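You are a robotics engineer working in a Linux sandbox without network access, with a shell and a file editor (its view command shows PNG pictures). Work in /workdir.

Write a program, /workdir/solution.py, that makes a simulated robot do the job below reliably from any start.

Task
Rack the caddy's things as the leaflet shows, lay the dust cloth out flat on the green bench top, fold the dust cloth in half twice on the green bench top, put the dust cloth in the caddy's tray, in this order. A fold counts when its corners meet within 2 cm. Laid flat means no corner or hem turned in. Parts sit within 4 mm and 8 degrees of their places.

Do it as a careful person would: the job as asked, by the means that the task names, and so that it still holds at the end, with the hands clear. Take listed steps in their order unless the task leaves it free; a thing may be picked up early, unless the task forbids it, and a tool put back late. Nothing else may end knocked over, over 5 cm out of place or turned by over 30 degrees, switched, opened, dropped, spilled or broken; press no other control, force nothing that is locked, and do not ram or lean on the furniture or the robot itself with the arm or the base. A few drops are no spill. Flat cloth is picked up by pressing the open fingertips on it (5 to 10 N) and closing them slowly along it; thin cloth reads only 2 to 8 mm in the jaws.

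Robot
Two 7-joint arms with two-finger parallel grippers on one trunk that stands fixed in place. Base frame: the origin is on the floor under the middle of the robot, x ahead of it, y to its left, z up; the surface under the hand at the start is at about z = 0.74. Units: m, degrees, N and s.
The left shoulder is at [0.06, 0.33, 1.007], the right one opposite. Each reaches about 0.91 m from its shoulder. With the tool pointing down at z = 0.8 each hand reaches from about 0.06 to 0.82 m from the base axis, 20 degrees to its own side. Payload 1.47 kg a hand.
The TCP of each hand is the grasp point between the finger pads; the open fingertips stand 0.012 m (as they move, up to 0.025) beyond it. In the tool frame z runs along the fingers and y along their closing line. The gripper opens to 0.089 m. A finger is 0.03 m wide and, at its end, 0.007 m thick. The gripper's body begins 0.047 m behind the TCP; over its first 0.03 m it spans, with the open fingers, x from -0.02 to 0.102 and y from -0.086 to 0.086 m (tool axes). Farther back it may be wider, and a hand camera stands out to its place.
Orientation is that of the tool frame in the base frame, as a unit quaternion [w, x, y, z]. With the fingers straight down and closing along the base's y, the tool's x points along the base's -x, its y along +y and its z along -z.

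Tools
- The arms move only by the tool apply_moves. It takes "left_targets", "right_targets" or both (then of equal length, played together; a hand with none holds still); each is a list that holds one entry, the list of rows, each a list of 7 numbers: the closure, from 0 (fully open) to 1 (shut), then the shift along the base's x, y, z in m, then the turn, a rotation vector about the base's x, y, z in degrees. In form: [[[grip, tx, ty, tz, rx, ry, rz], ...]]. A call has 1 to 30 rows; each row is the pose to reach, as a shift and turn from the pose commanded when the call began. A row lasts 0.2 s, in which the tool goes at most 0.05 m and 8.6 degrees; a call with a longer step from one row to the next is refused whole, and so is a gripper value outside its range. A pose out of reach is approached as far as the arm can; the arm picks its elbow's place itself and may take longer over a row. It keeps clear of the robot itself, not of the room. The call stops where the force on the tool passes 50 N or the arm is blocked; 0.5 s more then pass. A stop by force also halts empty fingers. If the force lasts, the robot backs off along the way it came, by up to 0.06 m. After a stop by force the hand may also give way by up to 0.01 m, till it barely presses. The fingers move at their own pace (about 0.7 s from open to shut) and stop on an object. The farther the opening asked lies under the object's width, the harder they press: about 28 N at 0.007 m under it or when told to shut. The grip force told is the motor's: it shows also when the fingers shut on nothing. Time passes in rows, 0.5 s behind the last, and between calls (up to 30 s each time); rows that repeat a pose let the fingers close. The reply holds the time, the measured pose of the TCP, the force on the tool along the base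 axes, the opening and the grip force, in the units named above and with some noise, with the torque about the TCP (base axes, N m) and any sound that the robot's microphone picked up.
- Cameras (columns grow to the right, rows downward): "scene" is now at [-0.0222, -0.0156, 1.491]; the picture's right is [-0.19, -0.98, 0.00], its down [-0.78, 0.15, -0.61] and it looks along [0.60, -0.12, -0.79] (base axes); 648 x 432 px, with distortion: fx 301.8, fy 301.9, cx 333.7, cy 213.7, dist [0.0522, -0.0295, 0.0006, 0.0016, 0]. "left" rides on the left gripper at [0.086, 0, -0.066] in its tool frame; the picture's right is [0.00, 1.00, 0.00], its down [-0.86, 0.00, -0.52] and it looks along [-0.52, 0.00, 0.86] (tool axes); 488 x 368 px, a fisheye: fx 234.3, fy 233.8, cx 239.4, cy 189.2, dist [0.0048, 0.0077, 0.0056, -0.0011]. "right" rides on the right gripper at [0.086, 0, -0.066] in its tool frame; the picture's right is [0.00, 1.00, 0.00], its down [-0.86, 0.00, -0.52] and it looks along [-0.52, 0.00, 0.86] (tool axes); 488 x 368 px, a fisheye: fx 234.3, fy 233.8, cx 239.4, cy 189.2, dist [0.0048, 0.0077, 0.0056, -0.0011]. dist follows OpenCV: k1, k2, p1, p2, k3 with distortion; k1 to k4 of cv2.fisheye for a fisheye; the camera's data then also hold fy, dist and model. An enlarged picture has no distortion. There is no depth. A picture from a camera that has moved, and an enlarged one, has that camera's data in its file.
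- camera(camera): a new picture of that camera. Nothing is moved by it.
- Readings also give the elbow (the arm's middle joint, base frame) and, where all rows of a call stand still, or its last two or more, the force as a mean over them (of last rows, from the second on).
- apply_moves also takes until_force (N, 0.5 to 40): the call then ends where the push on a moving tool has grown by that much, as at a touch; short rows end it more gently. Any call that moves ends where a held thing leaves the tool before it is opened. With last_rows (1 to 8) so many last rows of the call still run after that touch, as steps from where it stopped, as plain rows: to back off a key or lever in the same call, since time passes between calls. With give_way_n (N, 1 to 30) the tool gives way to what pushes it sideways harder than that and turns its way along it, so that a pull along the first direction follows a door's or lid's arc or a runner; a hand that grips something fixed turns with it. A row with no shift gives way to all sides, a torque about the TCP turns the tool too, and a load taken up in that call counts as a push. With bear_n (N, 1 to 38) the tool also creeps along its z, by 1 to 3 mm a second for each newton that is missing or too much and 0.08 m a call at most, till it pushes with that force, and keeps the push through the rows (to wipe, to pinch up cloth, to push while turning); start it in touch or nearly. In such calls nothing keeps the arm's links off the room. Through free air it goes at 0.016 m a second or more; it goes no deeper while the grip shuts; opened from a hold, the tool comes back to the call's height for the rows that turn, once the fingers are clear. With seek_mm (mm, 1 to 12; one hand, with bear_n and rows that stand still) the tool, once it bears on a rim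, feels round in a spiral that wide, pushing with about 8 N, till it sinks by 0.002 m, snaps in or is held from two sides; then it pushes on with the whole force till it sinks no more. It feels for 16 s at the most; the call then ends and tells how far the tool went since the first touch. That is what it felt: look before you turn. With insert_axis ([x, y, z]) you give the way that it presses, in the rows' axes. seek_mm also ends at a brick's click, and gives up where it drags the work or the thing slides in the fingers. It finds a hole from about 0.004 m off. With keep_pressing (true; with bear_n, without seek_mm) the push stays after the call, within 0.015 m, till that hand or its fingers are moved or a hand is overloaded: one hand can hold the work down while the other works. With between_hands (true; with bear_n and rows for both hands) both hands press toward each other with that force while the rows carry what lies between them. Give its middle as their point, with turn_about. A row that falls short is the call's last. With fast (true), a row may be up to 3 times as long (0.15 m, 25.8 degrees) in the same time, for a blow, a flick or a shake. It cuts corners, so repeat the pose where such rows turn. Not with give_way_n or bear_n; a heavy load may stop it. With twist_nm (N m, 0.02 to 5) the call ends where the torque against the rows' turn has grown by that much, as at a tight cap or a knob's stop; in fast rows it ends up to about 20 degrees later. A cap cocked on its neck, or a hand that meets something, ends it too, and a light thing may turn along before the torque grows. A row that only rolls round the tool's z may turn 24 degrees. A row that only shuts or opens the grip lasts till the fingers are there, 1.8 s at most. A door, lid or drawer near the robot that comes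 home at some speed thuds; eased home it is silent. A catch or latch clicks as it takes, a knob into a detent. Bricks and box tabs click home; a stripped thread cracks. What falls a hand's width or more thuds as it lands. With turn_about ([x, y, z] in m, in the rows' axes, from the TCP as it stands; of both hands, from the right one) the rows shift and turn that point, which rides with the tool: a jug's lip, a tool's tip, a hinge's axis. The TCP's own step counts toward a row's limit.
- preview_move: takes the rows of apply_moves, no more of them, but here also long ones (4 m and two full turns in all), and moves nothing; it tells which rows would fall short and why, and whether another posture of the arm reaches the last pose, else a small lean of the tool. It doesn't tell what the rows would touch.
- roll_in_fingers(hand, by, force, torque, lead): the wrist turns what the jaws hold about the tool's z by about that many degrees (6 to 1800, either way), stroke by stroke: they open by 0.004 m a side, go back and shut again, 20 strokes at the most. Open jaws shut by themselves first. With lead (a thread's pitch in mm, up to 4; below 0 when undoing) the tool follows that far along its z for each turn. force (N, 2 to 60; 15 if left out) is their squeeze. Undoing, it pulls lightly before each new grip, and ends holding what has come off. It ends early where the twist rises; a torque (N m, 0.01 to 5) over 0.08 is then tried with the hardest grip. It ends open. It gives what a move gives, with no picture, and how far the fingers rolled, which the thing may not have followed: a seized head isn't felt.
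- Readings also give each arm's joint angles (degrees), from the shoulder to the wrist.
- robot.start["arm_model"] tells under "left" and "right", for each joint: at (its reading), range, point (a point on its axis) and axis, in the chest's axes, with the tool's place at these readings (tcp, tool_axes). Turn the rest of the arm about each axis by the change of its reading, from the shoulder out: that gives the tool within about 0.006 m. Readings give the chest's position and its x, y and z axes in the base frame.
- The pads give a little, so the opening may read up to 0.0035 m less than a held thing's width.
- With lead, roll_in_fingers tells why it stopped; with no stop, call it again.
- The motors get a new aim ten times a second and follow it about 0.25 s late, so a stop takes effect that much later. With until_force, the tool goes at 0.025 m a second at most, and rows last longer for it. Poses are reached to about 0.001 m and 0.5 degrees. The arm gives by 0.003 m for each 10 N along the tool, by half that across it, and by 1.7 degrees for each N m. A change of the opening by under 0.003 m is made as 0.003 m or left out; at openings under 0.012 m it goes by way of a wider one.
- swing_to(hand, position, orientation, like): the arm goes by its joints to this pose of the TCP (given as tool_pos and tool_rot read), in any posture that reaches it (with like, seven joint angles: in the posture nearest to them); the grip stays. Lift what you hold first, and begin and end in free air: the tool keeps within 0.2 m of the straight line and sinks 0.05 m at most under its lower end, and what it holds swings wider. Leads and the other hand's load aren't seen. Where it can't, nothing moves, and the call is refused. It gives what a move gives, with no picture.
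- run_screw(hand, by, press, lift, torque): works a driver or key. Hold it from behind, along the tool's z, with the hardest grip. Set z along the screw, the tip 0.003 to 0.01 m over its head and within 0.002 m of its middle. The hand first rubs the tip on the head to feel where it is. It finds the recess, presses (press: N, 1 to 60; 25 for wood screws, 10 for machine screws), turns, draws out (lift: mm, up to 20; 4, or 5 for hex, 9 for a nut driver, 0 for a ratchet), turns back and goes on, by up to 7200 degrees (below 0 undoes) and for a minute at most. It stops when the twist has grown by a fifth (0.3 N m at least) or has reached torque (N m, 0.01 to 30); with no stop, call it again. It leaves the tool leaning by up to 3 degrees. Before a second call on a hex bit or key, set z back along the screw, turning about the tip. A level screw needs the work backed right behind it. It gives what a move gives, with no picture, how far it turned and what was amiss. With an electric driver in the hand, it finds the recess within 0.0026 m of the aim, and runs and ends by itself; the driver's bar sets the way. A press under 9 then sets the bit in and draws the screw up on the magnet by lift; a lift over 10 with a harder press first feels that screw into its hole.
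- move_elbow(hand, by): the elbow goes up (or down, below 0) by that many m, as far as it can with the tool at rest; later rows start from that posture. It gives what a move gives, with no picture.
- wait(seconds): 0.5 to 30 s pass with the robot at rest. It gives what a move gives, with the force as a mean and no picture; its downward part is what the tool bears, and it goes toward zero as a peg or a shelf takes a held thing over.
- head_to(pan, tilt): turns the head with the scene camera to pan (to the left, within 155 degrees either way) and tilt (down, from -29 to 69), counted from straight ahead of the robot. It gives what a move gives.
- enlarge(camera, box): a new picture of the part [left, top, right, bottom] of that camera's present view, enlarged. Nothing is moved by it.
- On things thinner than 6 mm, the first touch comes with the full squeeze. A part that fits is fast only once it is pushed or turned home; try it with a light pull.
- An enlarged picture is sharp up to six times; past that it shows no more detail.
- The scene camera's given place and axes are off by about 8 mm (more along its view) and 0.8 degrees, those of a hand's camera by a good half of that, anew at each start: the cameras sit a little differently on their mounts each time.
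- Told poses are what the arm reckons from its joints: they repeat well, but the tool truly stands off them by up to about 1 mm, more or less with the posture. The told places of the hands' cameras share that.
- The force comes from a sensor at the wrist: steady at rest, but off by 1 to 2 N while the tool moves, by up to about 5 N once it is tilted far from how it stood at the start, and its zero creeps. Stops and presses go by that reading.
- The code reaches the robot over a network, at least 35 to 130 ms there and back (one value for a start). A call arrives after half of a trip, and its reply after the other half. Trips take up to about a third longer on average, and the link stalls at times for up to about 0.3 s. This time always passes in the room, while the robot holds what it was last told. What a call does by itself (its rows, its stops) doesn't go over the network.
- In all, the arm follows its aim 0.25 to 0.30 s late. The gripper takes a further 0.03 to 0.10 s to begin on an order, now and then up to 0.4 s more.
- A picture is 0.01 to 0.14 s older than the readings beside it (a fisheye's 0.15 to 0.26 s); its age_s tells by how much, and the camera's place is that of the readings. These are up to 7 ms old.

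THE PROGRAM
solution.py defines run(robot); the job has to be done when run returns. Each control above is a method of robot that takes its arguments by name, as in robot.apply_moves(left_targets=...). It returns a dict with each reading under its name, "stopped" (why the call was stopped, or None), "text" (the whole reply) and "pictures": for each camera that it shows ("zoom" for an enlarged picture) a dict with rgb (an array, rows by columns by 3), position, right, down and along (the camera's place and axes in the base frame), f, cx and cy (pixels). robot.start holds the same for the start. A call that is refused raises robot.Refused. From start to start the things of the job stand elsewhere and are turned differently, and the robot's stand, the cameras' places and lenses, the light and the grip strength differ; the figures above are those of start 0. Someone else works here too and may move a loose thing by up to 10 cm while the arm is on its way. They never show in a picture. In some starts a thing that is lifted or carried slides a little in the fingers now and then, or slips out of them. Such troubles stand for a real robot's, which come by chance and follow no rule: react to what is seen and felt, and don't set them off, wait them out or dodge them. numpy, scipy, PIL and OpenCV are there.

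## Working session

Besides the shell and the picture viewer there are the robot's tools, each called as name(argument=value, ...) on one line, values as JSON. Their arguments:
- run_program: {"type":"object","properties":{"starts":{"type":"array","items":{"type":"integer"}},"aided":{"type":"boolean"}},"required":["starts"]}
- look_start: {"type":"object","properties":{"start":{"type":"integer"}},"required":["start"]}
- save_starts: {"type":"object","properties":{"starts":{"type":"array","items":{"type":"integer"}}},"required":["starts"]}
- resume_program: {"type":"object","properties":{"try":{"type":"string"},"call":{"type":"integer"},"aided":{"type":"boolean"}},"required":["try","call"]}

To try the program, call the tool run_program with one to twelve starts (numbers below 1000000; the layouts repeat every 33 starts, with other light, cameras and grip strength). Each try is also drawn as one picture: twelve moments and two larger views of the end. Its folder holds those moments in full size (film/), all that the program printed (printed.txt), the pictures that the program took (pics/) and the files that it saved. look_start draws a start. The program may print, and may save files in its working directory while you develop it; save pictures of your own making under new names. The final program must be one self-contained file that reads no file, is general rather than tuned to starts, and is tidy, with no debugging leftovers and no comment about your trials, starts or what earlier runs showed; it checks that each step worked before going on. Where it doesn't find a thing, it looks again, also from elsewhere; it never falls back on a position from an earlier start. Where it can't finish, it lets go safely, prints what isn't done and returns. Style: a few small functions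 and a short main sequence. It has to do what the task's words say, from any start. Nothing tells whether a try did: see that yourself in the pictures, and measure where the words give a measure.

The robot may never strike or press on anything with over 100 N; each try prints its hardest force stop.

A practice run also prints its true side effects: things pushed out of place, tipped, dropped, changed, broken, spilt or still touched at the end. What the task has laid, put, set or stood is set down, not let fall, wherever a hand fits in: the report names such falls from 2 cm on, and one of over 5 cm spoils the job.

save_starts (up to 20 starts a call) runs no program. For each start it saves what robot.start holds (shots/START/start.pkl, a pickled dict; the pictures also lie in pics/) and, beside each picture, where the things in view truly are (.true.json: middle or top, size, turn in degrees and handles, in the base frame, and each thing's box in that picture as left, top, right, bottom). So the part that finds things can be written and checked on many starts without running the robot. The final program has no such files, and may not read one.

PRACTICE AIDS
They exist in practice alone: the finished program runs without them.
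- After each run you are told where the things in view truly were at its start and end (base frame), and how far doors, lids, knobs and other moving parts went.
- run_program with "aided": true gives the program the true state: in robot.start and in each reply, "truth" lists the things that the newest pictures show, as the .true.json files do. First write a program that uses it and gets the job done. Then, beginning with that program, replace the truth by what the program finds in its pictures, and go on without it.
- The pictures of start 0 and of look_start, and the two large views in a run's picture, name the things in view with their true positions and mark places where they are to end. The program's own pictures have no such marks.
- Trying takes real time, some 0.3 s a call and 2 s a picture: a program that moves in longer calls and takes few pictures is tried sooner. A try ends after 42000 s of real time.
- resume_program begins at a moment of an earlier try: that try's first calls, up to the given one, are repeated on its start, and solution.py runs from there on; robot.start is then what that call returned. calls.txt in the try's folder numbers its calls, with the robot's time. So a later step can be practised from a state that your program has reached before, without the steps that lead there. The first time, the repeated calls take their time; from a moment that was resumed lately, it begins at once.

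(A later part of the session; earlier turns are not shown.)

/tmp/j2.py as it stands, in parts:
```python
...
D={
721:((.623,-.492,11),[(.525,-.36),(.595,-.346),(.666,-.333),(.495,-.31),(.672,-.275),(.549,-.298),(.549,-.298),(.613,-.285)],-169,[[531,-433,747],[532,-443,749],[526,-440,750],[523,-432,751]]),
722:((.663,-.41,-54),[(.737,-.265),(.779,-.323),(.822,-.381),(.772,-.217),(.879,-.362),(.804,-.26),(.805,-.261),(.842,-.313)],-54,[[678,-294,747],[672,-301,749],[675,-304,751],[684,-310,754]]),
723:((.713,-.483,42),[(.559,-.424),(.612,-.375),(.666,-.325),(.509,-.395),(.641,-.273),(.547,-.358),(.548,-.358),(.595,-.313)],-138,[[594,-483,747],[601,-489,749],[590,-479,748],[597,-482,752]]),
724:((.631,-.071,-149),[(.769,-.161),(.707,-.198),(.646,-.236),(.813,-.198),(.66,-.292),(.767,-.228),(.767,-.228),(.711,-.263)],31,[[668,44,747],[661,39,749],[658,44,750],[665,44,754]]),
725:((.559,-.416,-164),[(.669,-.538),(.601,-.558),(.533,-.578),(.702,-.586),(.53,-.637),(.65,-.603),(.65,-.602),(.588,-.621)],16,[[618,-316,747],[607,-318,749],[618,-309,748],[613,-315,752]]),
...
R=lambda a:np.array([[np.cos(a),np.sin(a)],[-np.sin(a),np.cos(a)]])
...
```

View /tmp/a.png

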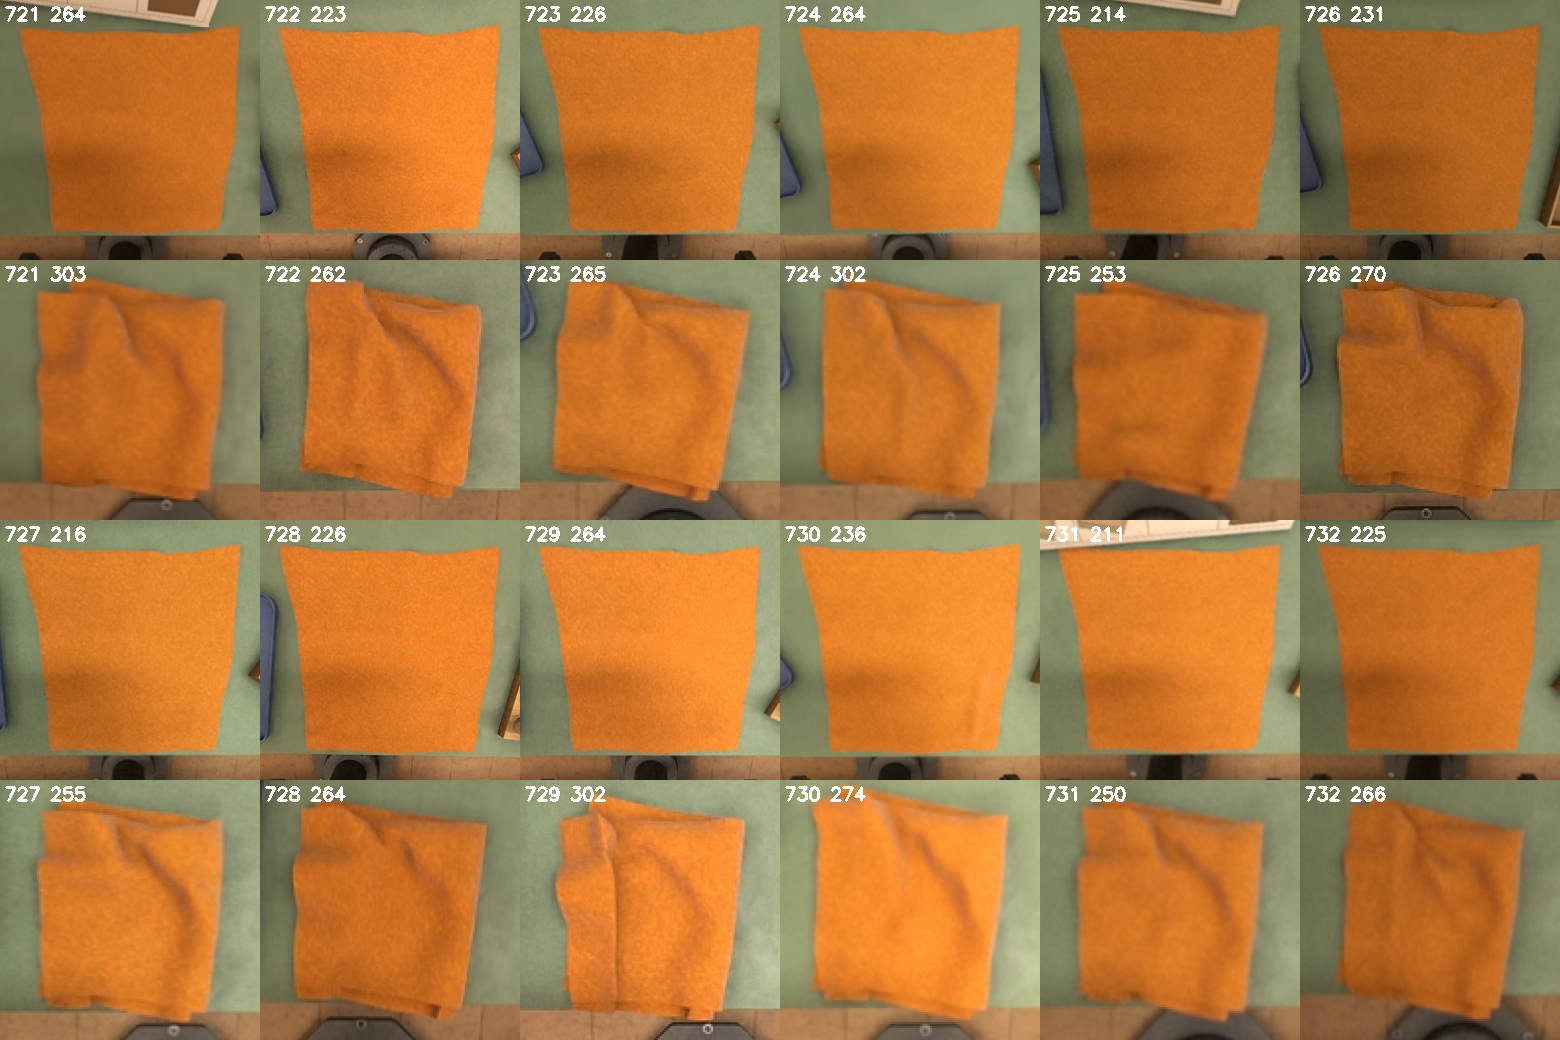

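View /tmp/b.png

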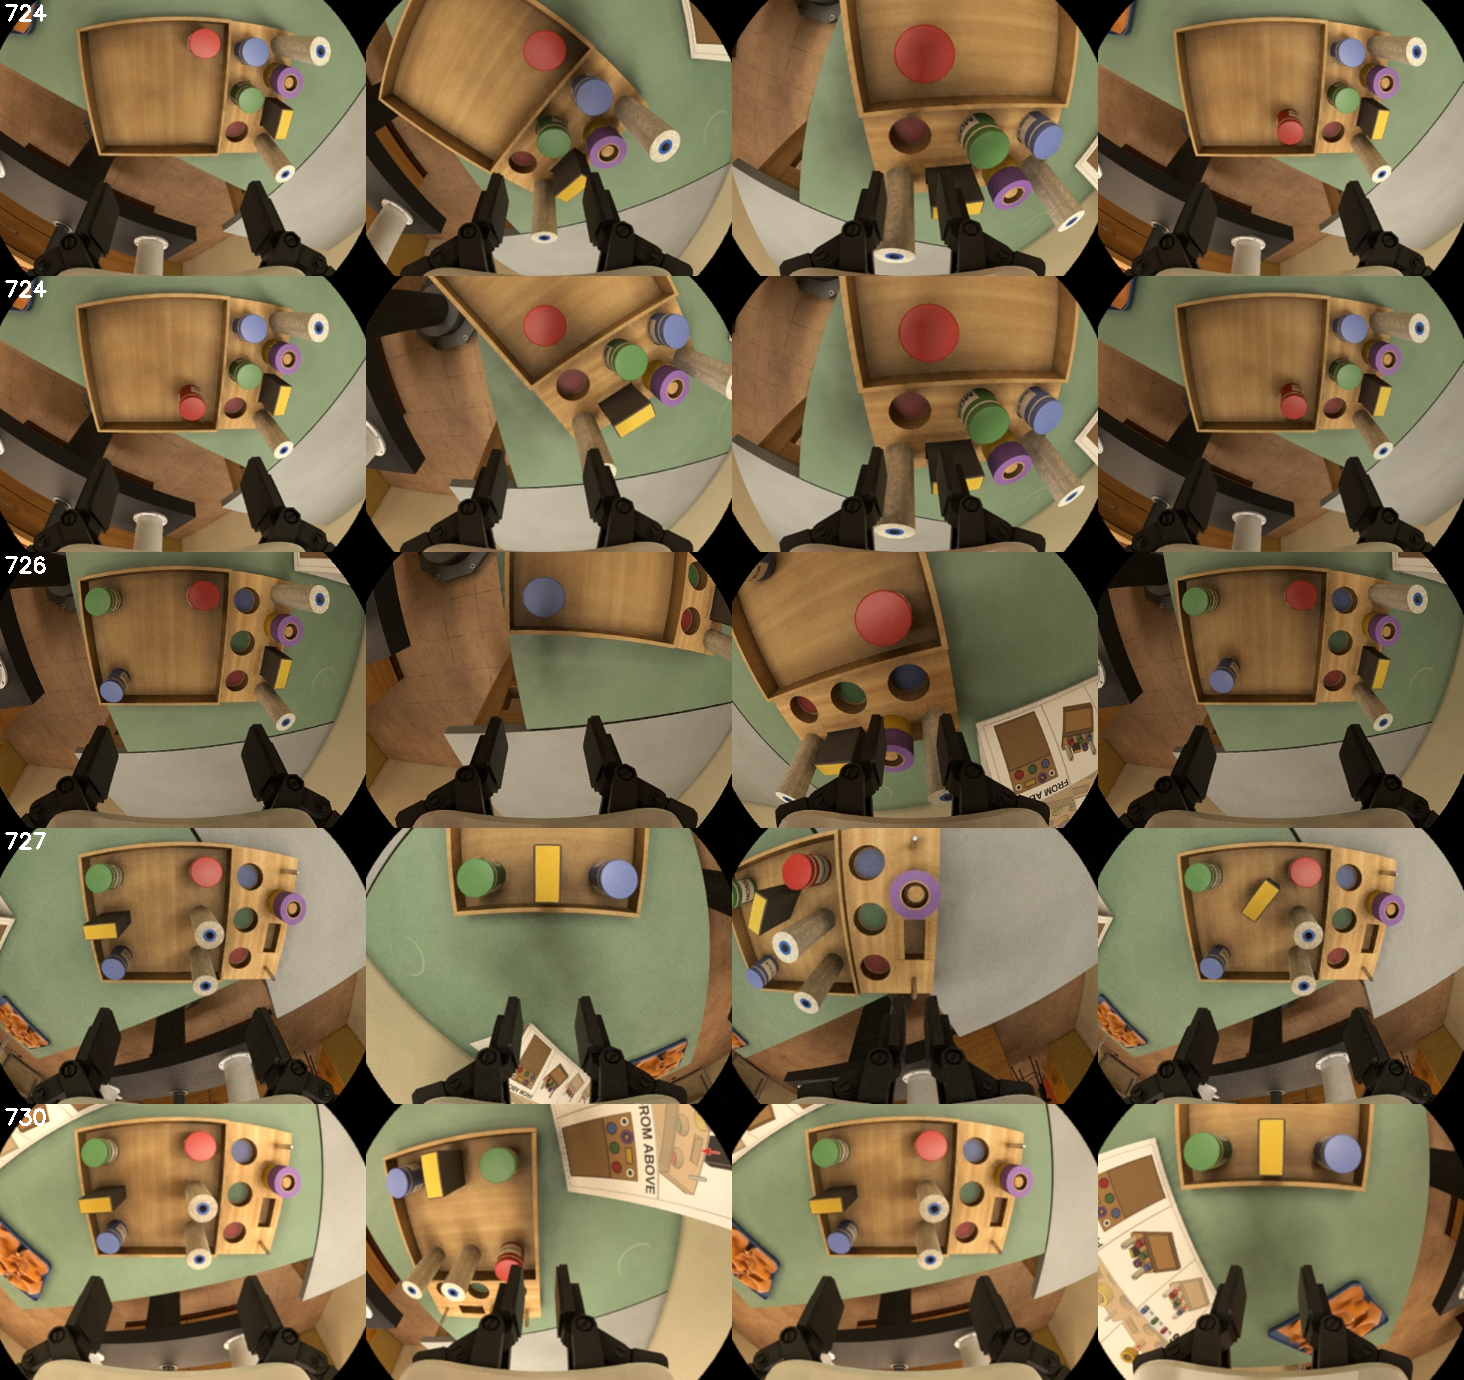

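```bash
cd /workdir; cat >> /tmp/j2.py <<'E'
print()
d=D[723]
for k in (-.5,0,.25,.49):
    print(42+k, np.linalg.norm((np.array(d[1])-d[0][:2])@R(np.radians(d[0][2]+k)).T*1000-m,axis=1).round(1))
E
python3 /tmp/j2.py | tail -4; ls runs/064_start723 runs/064_start723/film; head -40 solution.py; grep -n "#" solution.py | grep -v "# ----" | cut -c1-170 | sed 's/^\([0-9]*\):.*#/\1 #/'
```

```text
41.5 [4.3 4.2 3.7 5.  5.1 5.5 4.8 6.1]
42 [3.  3.  2.4 3.1 3.1 3.8 3.  4.4]
42.25 [2.4 2.4 1.8 2.1 2.2 3.  2.1 3.6]
42.49 [1.9 1.9 1.5 1.2 1.3 2.2 1.3 2.8]
runs/064_start723:
calls.txt
film
film.png
pics
printed.txt
solution.py

runs/064_start723/film:
00_0s.png
01_21s.png
02_45s.png
03_81s.png
04_115s.png
05_150s.png
06_183s.png
07_233s.png
08_269s.png
09_333s.png
10_415s.png
11_509s.png
"""Racks the paint caddy's things, then spreads, folds and stows the dust cloth.

Lengths are in metres and angles in degrees, in the base frame unless said otherwise.
"""
import re
from contextlib import suppress
from dataclasses import dataclass
from typing import NamedTuple

import cv2
import numpy as np
from scipy.ndimage import map_coordinates
from scipy.spatial.transform import Rotation

BENCH_Z = 0.74
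OPEN = 0.089
TIP = 0.0245  # from the TCP to the ends of the shut fingers
CAMERA_OFFSET = 0.086  # from the fingers to the hand's camera
SIDE = {"left": 1, "right": -1}
SHOULDER = {"left": np.array([0.06, 0.33, 1.007]), "right": np.array([0.06, -0.33, 1.007])}


class Failed(Exception):
    """A step did not work."""


# ------------------------------------------------------------------ geometry

def unit(angle):
    return np.array([np.cos(np.radians(angle)), np.sin(np.radians(angle))])


def heading(vector):
    return np.degrees(np.arctan2(vector[1], vector[0]))


def wrap(angle, about=0.0, period=360.0):
    return (angle - about + period / 2) % period - period / 2 + about


17 # from the TCP to the ends of the shut fingers
18 # from the fingers to the hand's camera
171 # callers check their grip once the move is over
228 # all pictures are balanced to this
367 # The caddy's frame has its origin in the middle of the tray and y toward the rack.
370 # its radius
381 # x, y, radius, top
388 # of its top
389 # of its top
392 # how far under its width the jaws are asked to close
393 # in the caddy's frame
394 # the height of its foot when racked
395 # the height at which its foot meets the rack
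414 # in the leaflet's order
468 # the purple tape hides the yellow one that bears it
559 # of the fingertips under a thing's top
561 # under a carried thing, which may slide down in the fingers
570 # height over the tips, back, front, side
608 # off the rack and the corners
723 # it has slid in the fingers
771 # its side
850 # how much of a hem the fingers take when it juts over the bench's edge
851 # from the folded cloth's corners to the hold on its hems
852 # how much cloth the fingers gather for the first fold
853 # from a pinch's middle to the hem beside it
854 # postures in which a hand can lean far over at the edge
930 # away from the right hand
1032 # the right hand holds farther from its side than the left one
1166 # the held hems stand across the strip while the hands turn
```

run_program(starts=[733,734,735,736,737,738,739,740,741,742,743,744])

```text
start 733: the program ran to its end; ended at 622 s after 307 calls; force stops 0; side effects: none; picture: runs/065_start733/film.png
truly, at the start (base frame, m): blue tester pot middle [0.424, -0.289, 0.774], turned -80.0 degrees; green tester pot middle [0.568, -0.265, 0.774], turned -80.0 degrees; red tester pot middle [0.592, -0.409, 0.774], turned -80.0 degrees; roller sleeve middle [0.52, -0.421, 0.796], turned -170.0 degrees; roller sleeve middle [0.448, -0.433, 0.796], turned -170.0 degrees; yellow edging tape middle [0.547, -0.342, 0.758], turned -170.0 degrees; purple edging tape middle [0.468, -0.355, 0.758], turned -170.0 degrees; sanding sponge middle [0.496, -0.277, 0.783], turned 100.0 degrees; dust cloth middle [0.6, 0.289, 0.757], its own corners [[0.718, 0.391, 0.745], [0.507, 0.397, 0.745], [0.469, 0.197, 0.755], [0.697, 0.183, 0.745]], 42% lying open; green bench top top [0.671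, -0.02, 0.74], turned -90.0 degrees; caddy's tray top [0.508, -0.349, 0.746], turned -170.0 degrees; cloth tray middle [0.6, 0.287, 0.748], turned -93.0 degrees; paint caddy middle [0.517, -0.405, 0.775], turned -170.0 degrees; leaflet middle [0.808, -0.07, 0.873], turned -95.0 degrees
truly, at the end (base frame, m): blue tester pot middle [0.602, -0.484, 0.774], turned 175.0 degrees; green tester pot middle [0.532, -0.495, 0.774], turned 91.0 degrees; red tester pot middle [0.461, -0.508, 0.774], turned 94.0 degrees; roller sleeve middle [0.453, -0.565, 0.816], turned -171.0 degrees; roller sleeve middle [0.629, -0.535, 0.816], turned -172.0 degrees; yellow edging tape middle [0.576, -0.545, 0.778], turned 164.0 degrees; purple edging tape middle [0.576, -0.545, 0.802], turned -174.0 degrees; sanding sponge middle [0.513, -0.556, 0.783], turned -171.0 degrees; dust cloth middle [0.5, -0.335, 0.756], its own corners [[0.426, -0.276, 0.747], [0.424, -0.284, 0.748], [0.41, -0.279, 0.747], [0.409, -0.291, 0.754]], 23% lying open; green bench top top [0.671, -0.02, 0.74], turned -90.0 degrees; caddy's tray top [0.507, -0.35, 0.746], turned -170.0 degrees

start 734: the program ran to its end; ended at 324 s after 180 calls; force stops 0; side effects: none; picture: runs/065_start734/film.png
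truly, at the start (base frame, m): blue tester pot middle [0.546, -0.115, 0.774], turned -100.0 degrees; green tester pot middle [0.69, -0.14, 0.774], turned -100.0 degrees; red tester pot middle [0.665, -0.284, 0.774], turned -100.0 degrees; roller sleeve middle [0.593, -0.272, 0.796], turned 170.0 degrees; roller sleeve middle [0.521, -0.259, 0.796], turned 170.0 degrees; yellow edging tape middle [0.645, -0.206, 0.758], turned 170.0 degrees; purple edging tape middle [0.566, -0.193, 0.758], turned 170.0 degrees; sanding sponge middle [0.618, -0.128, 0.783], turned 80.0 degrees; dust cloth middle [0.656, 0.343, 0.757], its own corners [[0.741, 0.474, 0.745], [0.537, 0.421, 0.745], [0.556, 0.218, 0.755], [0.778, 0.268, 0.745]], 42% lying open; green bench top top [0.771, -0.02, 0.74], turned -90.0 degrees; caddy's tray top [0.606, -0.2, 0.746], turned 170.0 degrees; paint caddy middle [0.596, -0.256, 0.775], turned 170.0 degrees; cloth tray middle [0.656, 0.341, 0.748], turned -77.0 degrees
truly, at the end (base frame, m): blue tester pot middle [0.656, -0.509, 0.774], turned -10.0 degrees; green tester pot middle [0.583, -0.499, 0.774], turned -19.0 degrees; red tester pot middle [0.512, -0.487, 0.774], turned -58.0 degrees; roller sleeve middle [0.486, -0.54, 0.816], turned 174.0 degrees; roller sleeve middle [0.665, -0.567, 0.816], turned 172.0 degrees; yellow edging tape middle [0.611, -0.559, 0.778], turned 144.0 degrees; purple edging tape middle [0.61, -0.559, 0.802], turned 167.0 degrees; sanding sponge middle [0.545, -0.549, 0.783], turned -9.0 degrees; dust cloth middle [0.656, 0.343, 0.757], its own corners [[0.741, 0.474, 0.745], [0.537, 0.421, 0.745], [0.556, 0.218, 0.755], [0.778, 0.268, 0.745]], 42% lying open; green bench top top [0.771, -0.02, 0.74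], turned -90.0 degrees; caddy's tray top [0.606, -0.354, 0.746], turned 171.0 degrees
Stopped, because the caddy could not be slid to its place. Not done: lay the cloth flat, fold it twice, put it in the tray, slide the caddy back.

start 735: the program ran to its end; ended at 476 s after 252 calls; force stops 0; side effects: none; picture: runs/065_start735/film.png
truly, at the start (base frame, m): blue tester pot middle [0.617, -0.567, 0.774], turned 76.0 degrees; green tester pot middle [0.475, -0.532, 0.774], turned 76.0 degrees; red tester pot middle [0.51, -0.39, 0.774], turned 76.0 degrees; roller sleeve middle [0.581, -0.407, 0.796], turned -14.0 degrees; roller sleeve middle [0.652, -0.425, 0.796], turned -14.0 degrees; yellow edging tape middle [0.524, -0.469, 0.758], turned -14.0 degrees; purple edging tape middle [0.603, -0.488, 0.758], turned -14.0 degrees; sanding sponge middle [0.546, -0.549, 0.783], turned -104.0 degrees; dust cloth middle [0.708, 0.27, 0.757], its own corners [[0.775, 0.411, 0.745], [0.58, 0.331, 0.745], [0.626, 0.132, 0.755], [0.84, 0.211, 0.745]], 43% lying open; green bench top top [0.721, -0.07, 0.74], turned -90.0 degrees; caddy's tray top [0.564, -0.478, 0.746], turned -14.0 degrees; paint caddy middle [0.577, -0.423, 0.775], turned -14.0 degrees
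truly, at the end (base frame, m): blue tester pot middle [0.53, -0.322, 0.774], turned -13.0 degrees; green tester pot middle [0.601, -0.34, 0.774], turned -5.0 degrees; red tester pot middle [0.671, -0.357, 0.774], turned 52.0 degrees; roller sleeve middle [0.527, -0.263, 0.816], turned -11.0 degrees; roller sleeve middle [0.701, -0.307, 0.816], turned -11.0 degrees; yellow edging tape middle [0.58, -0.276, 0.778], turned 32.0 degrees; purple edging tape middle [0.58, -0.276, 0.802], turned 2.0 degrees; sanding sponge middle [0.642, -0.291, 0.783], turned -14.0 degrees; dust cloth middle [0.564, -0.474, 0.752], its own corners [[0.501, -0.381, 0.747], [0.499, -0.391, 0.749], [0.496, -0.384, 0.75], [0.498, -0.388, 0.752]], 26% lying open; green bench top top [0.721, -0.07, 0.74], turned -90.0 degrees; caddy's tray top [0.565, -0.481, 0.746], turned -14.0 degrees

start 736: the program ran to its end; ended at 475 s after 242 calls; force stops 0; side effects: none; picture: runs/065_start736/film.png
truly, at the start (base frame, m): blue tester pot middle [0.452, -0.516, 0.774], turned -1.0 degrees; green tester pot middle [0.454, -0.37, 0.774], turned -1.0 degrees; red tester pot middle [0.6, -0.372, 0.774], turned -1.0 degrees; roller sleeve middle [0.599, -0.445, 0.796], turned -91.0 degrees; roller sleeve middle [0.598, -0.518, 0.796], turned -91.0 degrees; yellow edging tape middle [0.527, -0.404, 0.758], turned -91.0 degrees; purple edging tape middle [0.526, -0.484, 0.758], turned -91.0 degrees; sanding sponge middle [0.453, -0.443, 0.783], turned 179.0 degrees; dust cloth middle [0.587, 0.28, 0.757], its own corners [[0.711, 0.376, 0.745], [0.501, 0.393, 0.745], [0.452, 0.195, 0.755], [0.678, 0.169, 0.745]], 42% lying open; green bench top top [0.721, -0.02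, 0.74], turned -90.0 degrees; caddy's tray top [0.526, -0.444, 0.746], turned -91.0 degrees; paint caddy middle [0.583, -0.445, 0.775], turned -91.0 degrees; cloth tray middle [0.587, 0.278, 0.748], turned -96.0 degrees; leaflet middle [0.862, -0.042, 0.873], turned -93.0 degrees
truly, at the end (base frame, m): blue tester pot middle [0.664, -0.375, 0.774], turned -83.0 degrees; green tester pot middle [0.662, -0.445, 0.774], turned -84.0 degrees; red tester pot middle [0.661, -0.518, 0.774], turned -23.0 degrees; roller sleeve middle [0.721, -0.359, 0.816], turned -93.0 degrees; roller sleeve middle [0.717, -0.538, 0.816], turned -93.0 degrees; yellow edging tape middle [0.719, -0.412, 0.778], turned -42.0 degrees; purple edging tape middle [0.72, -0.411, 0.802], turned -72.0 degrees; sanding sponge middle [0.718, -0.478, 0.783], turned 88.0 degrees; dust cloth middle [0.515, -0.429, 0.755], its own corners [[0.438, -0.36, 0.747], [0.436, -0.367, 0.749], [0.434, -0.366, 0.751], [0.44, -0.361, 0.754]], 24% lying open; green bench top top [0.721, -0.02, 0.74], turned -90.0 degrees; caddy's tray top [0.516, -0.443, 0.746], turned -91.0 degrees

start 737: the program ran to its end; ended at 525 s after 279 calls; force stops 0; side effects: none; picture: runs/065_start737/film.png
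truly, at the start (base frame, m): blue tester pot middle [0.413, -0.173, 0.774], turned -38.0 degrees; green tester pot middle [0.502, -0.058, 0.774], turned -38.0 degrees; red tester pot middle [0.617, -0.147, 0.774], turned -38.0 degrees; roller sleeve middle [0.573, -0.205, 0.796], turned -128.0 degrees; roller sleeve middle [0.528, -0.262, 0.796], turned -128.0 degrees; yellow edging tape middle [0.539, -0.128, 0.758], turned -128.0 degrees; purple edging tape middle [0.49, -0.192, 0.758], turned -128.0 degrees; sanding sponge middle [0.457, -0.116, 0.783], turned 142.0 degrees; dust cloth middle [0.618, 0.216, 0.757], its own corners [[0.719, 0.336, 0.745], [0.51, 0.308, 0.745], [0.504, 0.105, 0.755], [0.731, 0.127, 0.745]], 42% lying open; green bench top top [0.671, -0.02, 0.74], turned -90.0 degrees; caddy's tray top [0.515, -0.16, 0.746], turned -128.0 degrees; cloth tray middle [0.619, 0.214, 0.748], turned -84.0 degrees; paint caddy middle [0.56, -0.195, 0.775], turned -128.0 degrees
truly, at the end (base frame, m): blue tester pot middle [0.677, -0.197, 0.774], turned 49.0 degrees; green tester pot middle [0.632, -0.254, 0.774], turned 40.0 degrees; red tester pot middle [0.588, -0.31, 0.774], turned 3.0 degrees; roller sleeve middle [0.621, -0.359, 0.816], turned -134.0 degrees; roller sleeve middle [0.731, -0.217, 0.816], turned -128.0 degrees; yellow edging tape middle [0.698, -0.26, 0.778], turned -152.0 degrees; purple edging tape middle [0.698, -0.26, 0.802], turned -127.0 degrees; sanding sponge middle [0.658, -0.312, 0.783], turned 52.0 degrees; dust cloth middle [0.519, -0.143, 0.756], its own corners [[0.49, -0.042, 0.747], [0.488, -0.048, 0.751], [0.493, -0.045, 0.751], [0.504, -0.049, 0.753]], 22% lying open; green bench top top [0.671, -0.02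, 0.74], turned -90.0 degrees; caddy's tray top [0.517, -0.162, 0.746], turned -128.0 degrees

start 738: the program ran to its end; ended at 503 s after 261 calls; force stops 0; side effects: none; picture: runs/065_start738/film.png
truly, at the start (base frame, m): blue tester pot middle [0.621, -0.763, 0.774], turned 63.0 degrees; green tester pot middle [0.491, -0.697, 0.774], turned 63.0 degrees; red tester pot middle [0.556, -0.567, 0.774], turned 63.0 degrees; roller sleeve middle [0.621, -0.599, 0.796], turned -27.0 degrees; roller sleeve middle [0.687, -0.632, 0.796], turned -27.0 degrees; yellow edging tape middle [0.553, -0.647, 0.758], turned -27.0 degrees; purple edging tape middle [0.625, -0.683, 0.758], turned -27.0 degrees; sanding sponge middle [0.556, -0.73, 0.783], turned -117.0 degrees; dust cloth middle [0.605, 0.166, 0.757], its own corners [[0.709, 0.282, 0.745], [0.499, 0.261, 0.745], [0.487, 0.057, 0.755], [0.714, 0.072, 0.745]], 42% lying open; green bench top top [0.721, -0.12, 0.74], turned -90.0 degrees; caddy's tray top [0.589, -0.665, 0.746], turned -27.0 degrees
truly, at the end (base frame, m): blue tester pot middle [0.589, -0.502, 0.774], turned -24.0 degrees; green tester pot middle [0.653, -0.535, 0.774], turned -15.0 degrees; red tester pot middle [0.717, -0.568, 0.774], turned 40.0 degrees; roller sleeve middle [0.599, -0.445, 0.816], turned -24.0 degrees; roller sleeve middle [0.759, -0.528, 0.816], turned -23.0 degrees; yellow edging tape middle [0.647, -0.469, 0.778], turned 20.0 degrees; purple edging tape middle [0.647, -0.469, 0.802], turned -9.0 degrees; sanding sponge middle [0.706, -0.498, 0.783], turned -28.0 degrees; dust cloth middle [0.589, -0.654, 0.753], its own corners [[0.551, -0.553, 0.747], [0.547, -0.562,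 0.749], [0.545, -0.557, 0.75], [0.551, -0.559, 0.753]], 25% lying open; green bench top top [0.721, -0.12, 0.74], turned -90.0 degrees; caddy's tray top [0.586, -0.666, 0.746], turned -28.0 degrees

start 739: the program ran to its end; ended at 555 s after 293 calls; force stops 0; side effects: none; picture: runs/065_start739/film.png
truly, at the start (base frame, m): blue tester pot middle [0.576, -0.315, 0.774], turned -71.0 degrees; green tester pot middle [0.714, -0.267, 0.774], turned -71.0 degrees; red tester pot middle [0.762, -0.405, 0.774], turned -71.0 degrees; roller sleeve middle [0.693, -0.429, 0.796], turned -161.0 degrees; roller sleeve middle [0.624, -0.453, 0.796], turned -161.0 degrees; yellow edging tape middle [0.707, -0.347, 0.758], turned -161.0 degrees; purple edging tape middle [0.631, -0.373, 0.758], turned -161.0 degrees; sanding sponge middle [0.645, -0.291, 0.783], turned 109.0 degrees; dust cloth middle [0.717, 0.252, 0.757], its own corners [[0.839, 0.35, 0.745], [0.629, 0.364, 0.745], [0.583, 0.165, 0.755], [0.81, 0.142, 0.745]], 43% lying open; green bench top top [0.821, -0.02, 0.74], turned -90.0 degrees; caddy's tray top [0.669, -0.36, 0.746], turned -161.0 degrees; cloth tray middle [0.717, 0.25, 0.748], turned -95.0 degrees
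truly, at the end (base frame, m): blue tester pot middle [0.786, -0.482, 0.774], turned 13.0 degrees; green tester pot middle [0.717, -0.505, 0.774], turned -1.0 degrees; red tester pot middle [0.649, -0.527, 0.774], turned -33.0 degrees; roller sleeve middle [0.821, -0.529, 0.816], turned -166.0 degrees; roller sleeve middle [0.65, -0.585, 0.816], turned -162.0 degrees; yellow edging tape middle [0.769, -0.547, 0.778], turned 167.0 degrees; purple edging tape middle [0.769, -0.547, 0.802], turned -172.0 degrees; sanding sponge middle [0.707, -0.568, 0.783], turned 18.0 degrees; dust cloth middle [0.683, -0.355, 0.756], its own corners [[0.743, -0.271, 0.747], [0.73, -0.269, 0.748], [0.727, -0.257, 0.747], [0.718, -0.264, 0.753]], 23% lying open; green bench top top [0.821, -0.02, 0.74], turned -90.0 degrees; caddy's tray top [0.671, -0.364, 0.746], turned -161.0 degrees

start 740: the program ran to its end; ended at 521 s after 265 calls; force stops 0; side effects: none; picture: runs/065_start740/film.png
truly, at the start (base frame, m): blue tester pot middle [0.634, -0.598, 0.774], turned 94.0 degrees; green tester pot middle [0.488, -0.608, 0.774], turned 94.0 degrees; red tester pot middle [0.478, -0.462, 0.774], turned 94.0 degrees; roller sleeve middle [0.551, -0.457, 0.796], turned 4.0 degrees; roller sleeve middle [0.624, -0.452, 0.796], turned 4.0 degrees; yellow edging tape middle [0.516, -0.533, 0.758], turned 4.0 degrees; purple edging tape middle [0.596, -0.527, 0.758], turned 4.0 degrees; sanding sponge middle [0.561, -0.603, 0.783], turned -86.0 degrees; dust cloth middle [0.44, 0.288, 0.757], its own corners [[0.544, 0.405, 0.745], [0.335, 0.383, 0.745], [0.323, 0.18, 0.755], [0.551, 0.196, 0.745]], 43% lying open; green bench top top [0.571, 0.03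, 0.74], turned -90.0 degrees; caddy's tray top [0.556, -0.53, 0.746], turned 4.0 degrees; leaflet middle [0.72, 0.08, 0.873], turned -94.0 degrees; cloth tray middle [0.441, 0.286, 0.748], turned -85.0 degrees
truly, at the end (base frame, m): blue tester pot middle [0.474, -0.386, 0.774], turned 2.0 degrees; green tester pot middle [0.546, -0.381, 0.774], turned 12.0 degrees; red tester pot middle [0.619, -0.378, 0.774], turned 67.0 degrees; roller sleeve middle [0.453, -0.332, 0.816], turned -10.0 degrees; roller sleeve middle [0.633, -0.32, 0.816], turned 2.0 degrees; yellow edging tape middle [0.508, -0.328, 0.778], turned 52.0 degrees; purple edging tape middle [0.507, -0.328, 0.802], turned 23.0 degrees; sanding sponge middle [0.573, -0.323, 0.783], turned 3.0 degrees; dust cloth middle [0.55, -0.518, 0.758], its own corners [[0.462, -0.464, 0.747], [0.464, -0.473, 0.749], [0.463, -0.46, 0.747], [0.467, -0.453, 0.748]], 23% lying open; green bench top top [0.571, 0.03, 0.74], turned -90.0 degrees; caddy's tray top [0.556, -0.529, 0.746], turned 4.0 degrees

start 741: the program ran to its end; ended at 509 s after 270 calls; force stops 0; side effects: none; picture: runs/065_start741/film.png
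truly, at the start (base frame, m): blue tester pot middle [0.752, -0.393, 0.774], turned -179.0 degrees; green tester pot middle [0.754, -0.539, 0.774], turned -179.0 degrees; red tester pot middle [0.608, -0.541, 0.774], turned -179.0 degrees; roller sleeve middle [0.607, -0.468, 0.796], turned 91.0 degrees; roller sleeve middle [0.606, -0.395, 0.796], turned 91.0 degrees; yellow edging tape middle [0.681, -0.507, 0.758], turned 91.0 degrees; purple edging tape middle [0.68, -0.427, 0.758], turned 91.0 degrees; sanding sponge middle [0.753, -0.466, 0.783], turned 1.0 degrees; dust cloth middle [0.623, 0.201, 0.757], its own corners [[0.721, 0.323, 0.745], [0.512, 0.29, 0.745], [0.511, 0.086, 0.755], [0.737, 0.114, 0.745]], 43% lying open; green bench top top [0.771, -0.12, 0.74], turned -90.0 degrees; caddy's tray top [0.68, -0.467, 0.746], turned 91.0 degrees; cloth tray middle [0.623, 0.199, 0.748], turned -82.0 degrees
truly, at the end (base frame, m): blue tester pot middle [0.526, -0.539, 0.774], turned -93.0 degrees; green tester pot middle [0.526, -0.467, 0.774], turned -100.0 degrees; red tester pot middle [0.526, -0.397, 0.774], turned -147.0 degrees; roller sleeve middle [0.471, -0.379, 0.816], turned 89.0 degrees; roller sleeve middle [0.471, -0.557, 0.816], turned 87.0 degrees; yellow edging tape middle [0.469, -0.504, 0.778], turned 65.0 degrees; purple edging tape middle [0.469, -0.503, 0.802], turned 82.0 degrees; sanding sponge middle [0.47, -0.438, 0.783], turned -90.0 degrees; dust cloth middle [0.69, -0.467, 0.757], its own corners [[0.758, -0.385, 0.747], [0.747, -0.388, 0.749], [0.746, -0.386, 0.75], [0.754, -0.394, 0.752]], 21% lying open; green bench top top [0.771, -0.12, 0.74], turned -90.0 degrees; caddy's tray top [0.674, -0.468, 0.746], turned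 90.0 degrees

start 742: the program ran to its end; ended at 489 s after 261 calls; force stops 0; side effects: none; picture: runs/065_start742/film.png
truly, at the start (base frame, m): blue tester pot middle [0.532, -0.4, 0.774], turned -81.0 degrees; green tester pot middle [0.676, -0.377, 0.774], turned -81.0 degrees; red tester pot middle [0.699, -0.521, 0.774], turned -81.0 degrees; roller sleeve middle [0.627, -0.533, 0.796], turned -171.0 degrees; roller sleeve middle [0.555, -0.544, 0.796], turned -171.0 degrees; yellow edging tape middle [0.655, -0.454, 0.758], turned -171.0 degrees; purple edging tape middle [0.576, -0.467, 0.758], turned -171.0 degrees; sanding sponge middle [0.604, -0.388, 0.783], turned 99.0 degrees; dust cloth middle [0.597, 0.217, 0.757], its own corners [[0.738, 0.283, 0.745], [0.537, 0.346, 0.745], [0.446, 0.163, 0.755], [0.661, 0.088, 0.745]], 43% lying open; green bench top top [0.721, -0.12, 0.74], turned -90.0 degrees; caddy's tray top [0.615, -0.46, 0.746], turned -171.0 degrees; cloth tray middle [0.596, 0.215, 0.748], turned -109.0 degrees
truly, at the end (base frame, m): blue tester pot middle [0.704, -0.595, 0.774], turned 1.0 degrees; green tester pot middle [0.632, -0.605, 0.774], turned -6.0 degrees; red tester pot middle [0.561, -0.616, 0.774], turned -33.0 degrees; roller sleeve middle [0.73, -0.648, 0.816], turned -175.0 degrees; roller sleeve middle [0.552, -0.674, 0.816], turned -175.0 degrees; yellow edging tape middle [0.677, -0.656, 0.778], turned 160.0 degrees; purple edging tape middle [0.677, -0.656, 0.802], turned -179.0 degrees; sanding sponge middle [0.611, -0.665, 0.783], turned 8.0 degrees; dust cloth middle [0.624, -0.455, 0.756], its own corners [[0.682, -0.365, 0.747], [0.67, -0.368, 0.749], [0.671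, -0.363, 0.75], [0.678, -0.367, 0.753]], 23% lying open; green bench top top [0.721, -0.12, 0.74], turned -90.0 degrees; caddy's tray top [0.612, -0.46, 0.746], turned -171.0 degrees

start 743: the program ran to its end; ended at 492 s after 255 calls; force stops 0; side effects: none; picture: runs/065_start743/film.png
truly, at the start (base frame, m): blue tester pot middle [0.702, -0.507, 0.774], turned 85.0 degrees; green tester pot middle [0.557, -0.494, 0.774], turned 85.0 degrees; red tester pot middle [0.57, -0.348, 0.774], turned 85.0 degrees; roller sleeve middle [0.643, -0.355, 0.796], turned -5.0 degrees; roller sleeve middle [0.715, -0.361, 0.796], turned -5.0 degrees; yellow edging tape middle [0.596, -0.424, 0.758], turned -5.0 degrees; purple edging tape middle [0.676, -0.431, 0.758], turned -5.0 degrees; sanding sponge middle [0.63, -0.5, 0.783], turned -95.0 degrees; dust cloth middle [0.727, 0.344, 0.757], its own corners [[0.842, 0.449, 0.745], [0.631, 0.448, 0.745], [0.6, 0.247, 0.755], [0.827, 0.24, 0.745]], 43% lying open; green bench top top [0.821, -0.02, 0.74], turned -90.0 degrees; caddy's tray top [0.636, -0.428, 0.746], turned -5.0 degrees
truly, at the end (base frame, m): blue tester pot middle [0.579, -0.277, 0.774], turned -6.0 degrees; green tester pot middle [0.652, -0.285, 0.774], turned 2.0 degrees; red tester pot middle [0.723, -0.291, 0.774], turned 60.0 degrees; roller sleeve middle [0.567, -0.219, 0.816], turned -6.0 degrees; roller sleeve middle [0.747, -0.237, 0.816], turned -6.0 degrees; yellow edging tape middle [0.622, -0.224, 0.778], turned 38.0 degrees; purple edging tape middle [0.622, -0.224, 0.802], turned 8.0 degrees; sanding sponge middle [0.686, -0.23, 0.783], turned -5.0 degrees; dust cloth middle [0.636, -0.416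, 0.754], its own corners [[0.563, -0.339, 0.747], [0.562, -0.348, 0.749], [0.558, -0.349, 0.75], [0.567, -0.342, 0.754]], 24% lying open; green bench top top [0.821, -0.02, 0.74], turned -90.0 degrees; caddy's tray top [0.637, -0.43, 0.746], turned -6.0 degrees

start 744: the program ran to its end; ended at 531 s after 277 calls; force stops 0; side effects: none; picture: runs/065_start744/film.png
truly, at the start (base frame, m): blue tester pot middle [0.545, -0.002, 0.774], turned -88.0 degrees; green tester pot middle [0.69, 0.004, 0.774], turned -88.0 degrees; red tester pot middle [0.697, -0.142, 0.774], turned -88.0 degrees; roller sleeve middle [0.624, -0.145, 0.796], turned -178.0 degrees; roller sleeve middle [0.551, -0.148, 0.796], turned -178.0 degrees; yellow edging tape middle [0.661, -0.07, 0.758], turned -178.0 degrees; purple edging tape middle [0.581, -0.074, 0.758], turned -178.0 degrees; sanding sponge middle [0.618, 0.001, 0.783], turned 92.0 degrees; dust cloth middle [0.691, 0.281, 0.757], its own corners [[0.827, 0.359, 0.745], [0.621, 0.404, 0.745], [0.546, 0.215, 0.755], [0.766, 0.158, 0.745]], 42% lying open; green bench top top [0.821, 0.03, 0.74], turned -90.0 degrees; caddy's tray top [0.621, -0.072, 0.746], turned -178.0 degrees; paint caddy middle [0.623, -0.129, 0.775], turned -178.0 degrees; cloth tray middle [0.691, 0.279, 0.748], turned -104.0 degrees
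truly, at the end (base frame, m): blue tester pot middle [0.694, -0.224, 0.774], turned -1.0 degrees; green tester pot middle [0.622, -0.226, 0.774], turned -2.0 degrees; red tester pot middle [0.552, -0.229, 0.774], turned -36.0 degrees; roller sleeve middle [0.536, -0.285, 0.816], turned -177.0 degrees; roller sleeve middle [0.714, -0.279, 0.816], turned 177.0 degrees; yellow edging tape middle [0.66, -0.282, 0.778], turned 155.0 degrees; purple edging tape middle [0.66, -0.281, 0.802], turned 177.0 degrees; sanding sponge middle [0.596, -0.284, 0.783], turned 2.0 degrees; dust cloth middle [0.624, -0.063, 0.754], its own corners [[0.547, 0.008, 0.747], [0.549, -0.003, 0.749], [0.533, -0.008, 0.749], [0.537, 0.001, 0.752]], 25% lying open; green bench top top [0.821, 0.03, 0.74], turned -90.0 degrees; caddy's tray top [0.618, -0.078, 0.746], turned -178.0 degrees
```

```bash
cd /workdir; cat > /tmp/j3.py <<'E'
import numpy as np, itertools
D={733:[[426,-276,747],[424,-284,748],[410,-279,747],[409,-291,754]],
735:[[501,-381,747],[499,-391,749],[496,-384,750],[498,-388,752]],
736:[[438,-360,747],[436,-367,749],[434,-366,751],[440,-361,754]],
737:[[490,-42,747],[488,-48,751],[493,-45,751],[504,-49,753]],
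738:[[551,-553,747],[547,-562,749],[545,-557,750],[551,-559,753]],
739:[[743,-271,747],[730,-269,748],[727,-257,747],[718,-264,753]],
740:[[462,-464,747],[464,-473,749],[463,-460,747],[467,-453,748]],
741:[[758,-385,747],[747,-388,749],[746,-386,750],[754,-394,752]],
742:[[682,-365,747],[670,-368,749],[671,-363,750],[678,-367,753]],
743:[[563,-339,747],[562,-348,749],[558,-349,750],[567,-342,754]],
744:[[547,8,747],[549,-3,749],[533,-8,749],[537,1,752]]}
for s,c in D.items():
    c=np.array(c,float); print(s,{f'{i}{j}':round(np.linalg.norm(c[i]-c[j])) for i,j in itertools.combinations(range(4),2)})
E
python3 /tmp/j3.py; awk '{printf "%s", substr($4,1,1)}' runs/065_start734/calls.txt; echo; ls runs/065_start734/pics | grep png | tail -22 | tr '\n' ' '; python3 - <<'E'
import cv2,glob,numpy as np
P=sorted(glob.glob('/workdir/runs/065_start734/pics/*.png'))[-16:]
T=[]
for f in P:
    a=cv2.resize(cv2.imread(f),(390,294)); cv2.putText(a,f.split('/')[-1][:-4],(4,20),0,.6,(255,255,255),2); T.append(a)
cv2.imwrite('/tmp/b.png',np.vstack([np.hstack(T[i:i+4]) for i in range(0,16,4)]))
E
```

```text
733 {'01': 8, '02': 16, '03': 24, '12': 15, '13': 18, '23': 14}
735 {'01': 10, '02': 7, '03': 9, '12': 8, '13': 4, '23': 5}
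736 {'01': 8, '02': 8, '03': 7, '12': 3, '13': 9, '23': 8}
737 {'01': 7, '02': 6, '03': 17, '12': 6, '13': 16, '23': 12}
738 {'01': 10, '02': 8, '03': 8, '12': 5, '13': 6, '23': 7}
739 {'01': 13, '02': 21, '03': 27, '12': 12, '13': 14, '23': 13}
740 {'01': 9, '02': 4, '03': 12, '12': 13, '13': 20, '23': 8}
741 {'01': 12, '02': 12, '03': 11, '12': 2, '13': 10, '23': 11}
742 {'01': 13, '02': 12, '03': 7, '12': 5, '13': 9, '23': 9}
743 {'01': 9, '02': 12, '03': 9, '12': 4, '13': 9, '23': 12}
744 {'01': 11, '02': 21, '03': 13, '12': 17, '13': 13, '23': 10}
shscsacacaacaccacaaaacaaaaaacacaaaacaaaaaacacaaaacaaaaaacacaaaacaaaaaaaacacaaaacaaaaaacacaaaacaaaaaaaaaacacaaaacaaaaaacacaaaacaaaaaaaaaaccaacaacaacaacaacaacaacaacaacaaaaaaaacaaaass
098_right.png 106_right.png 108_right.png 115_right.png 127_right.png 129_right.png 136_right.png 144_right.png 146_right.png 152_right.png 164_right.png 165_scene.png 168_right.png 171_right.png 175_right.png 178_right.png 182_right.png 185_right.png 188_right.png 192_right.png 195_right.png 205_right.png 
```

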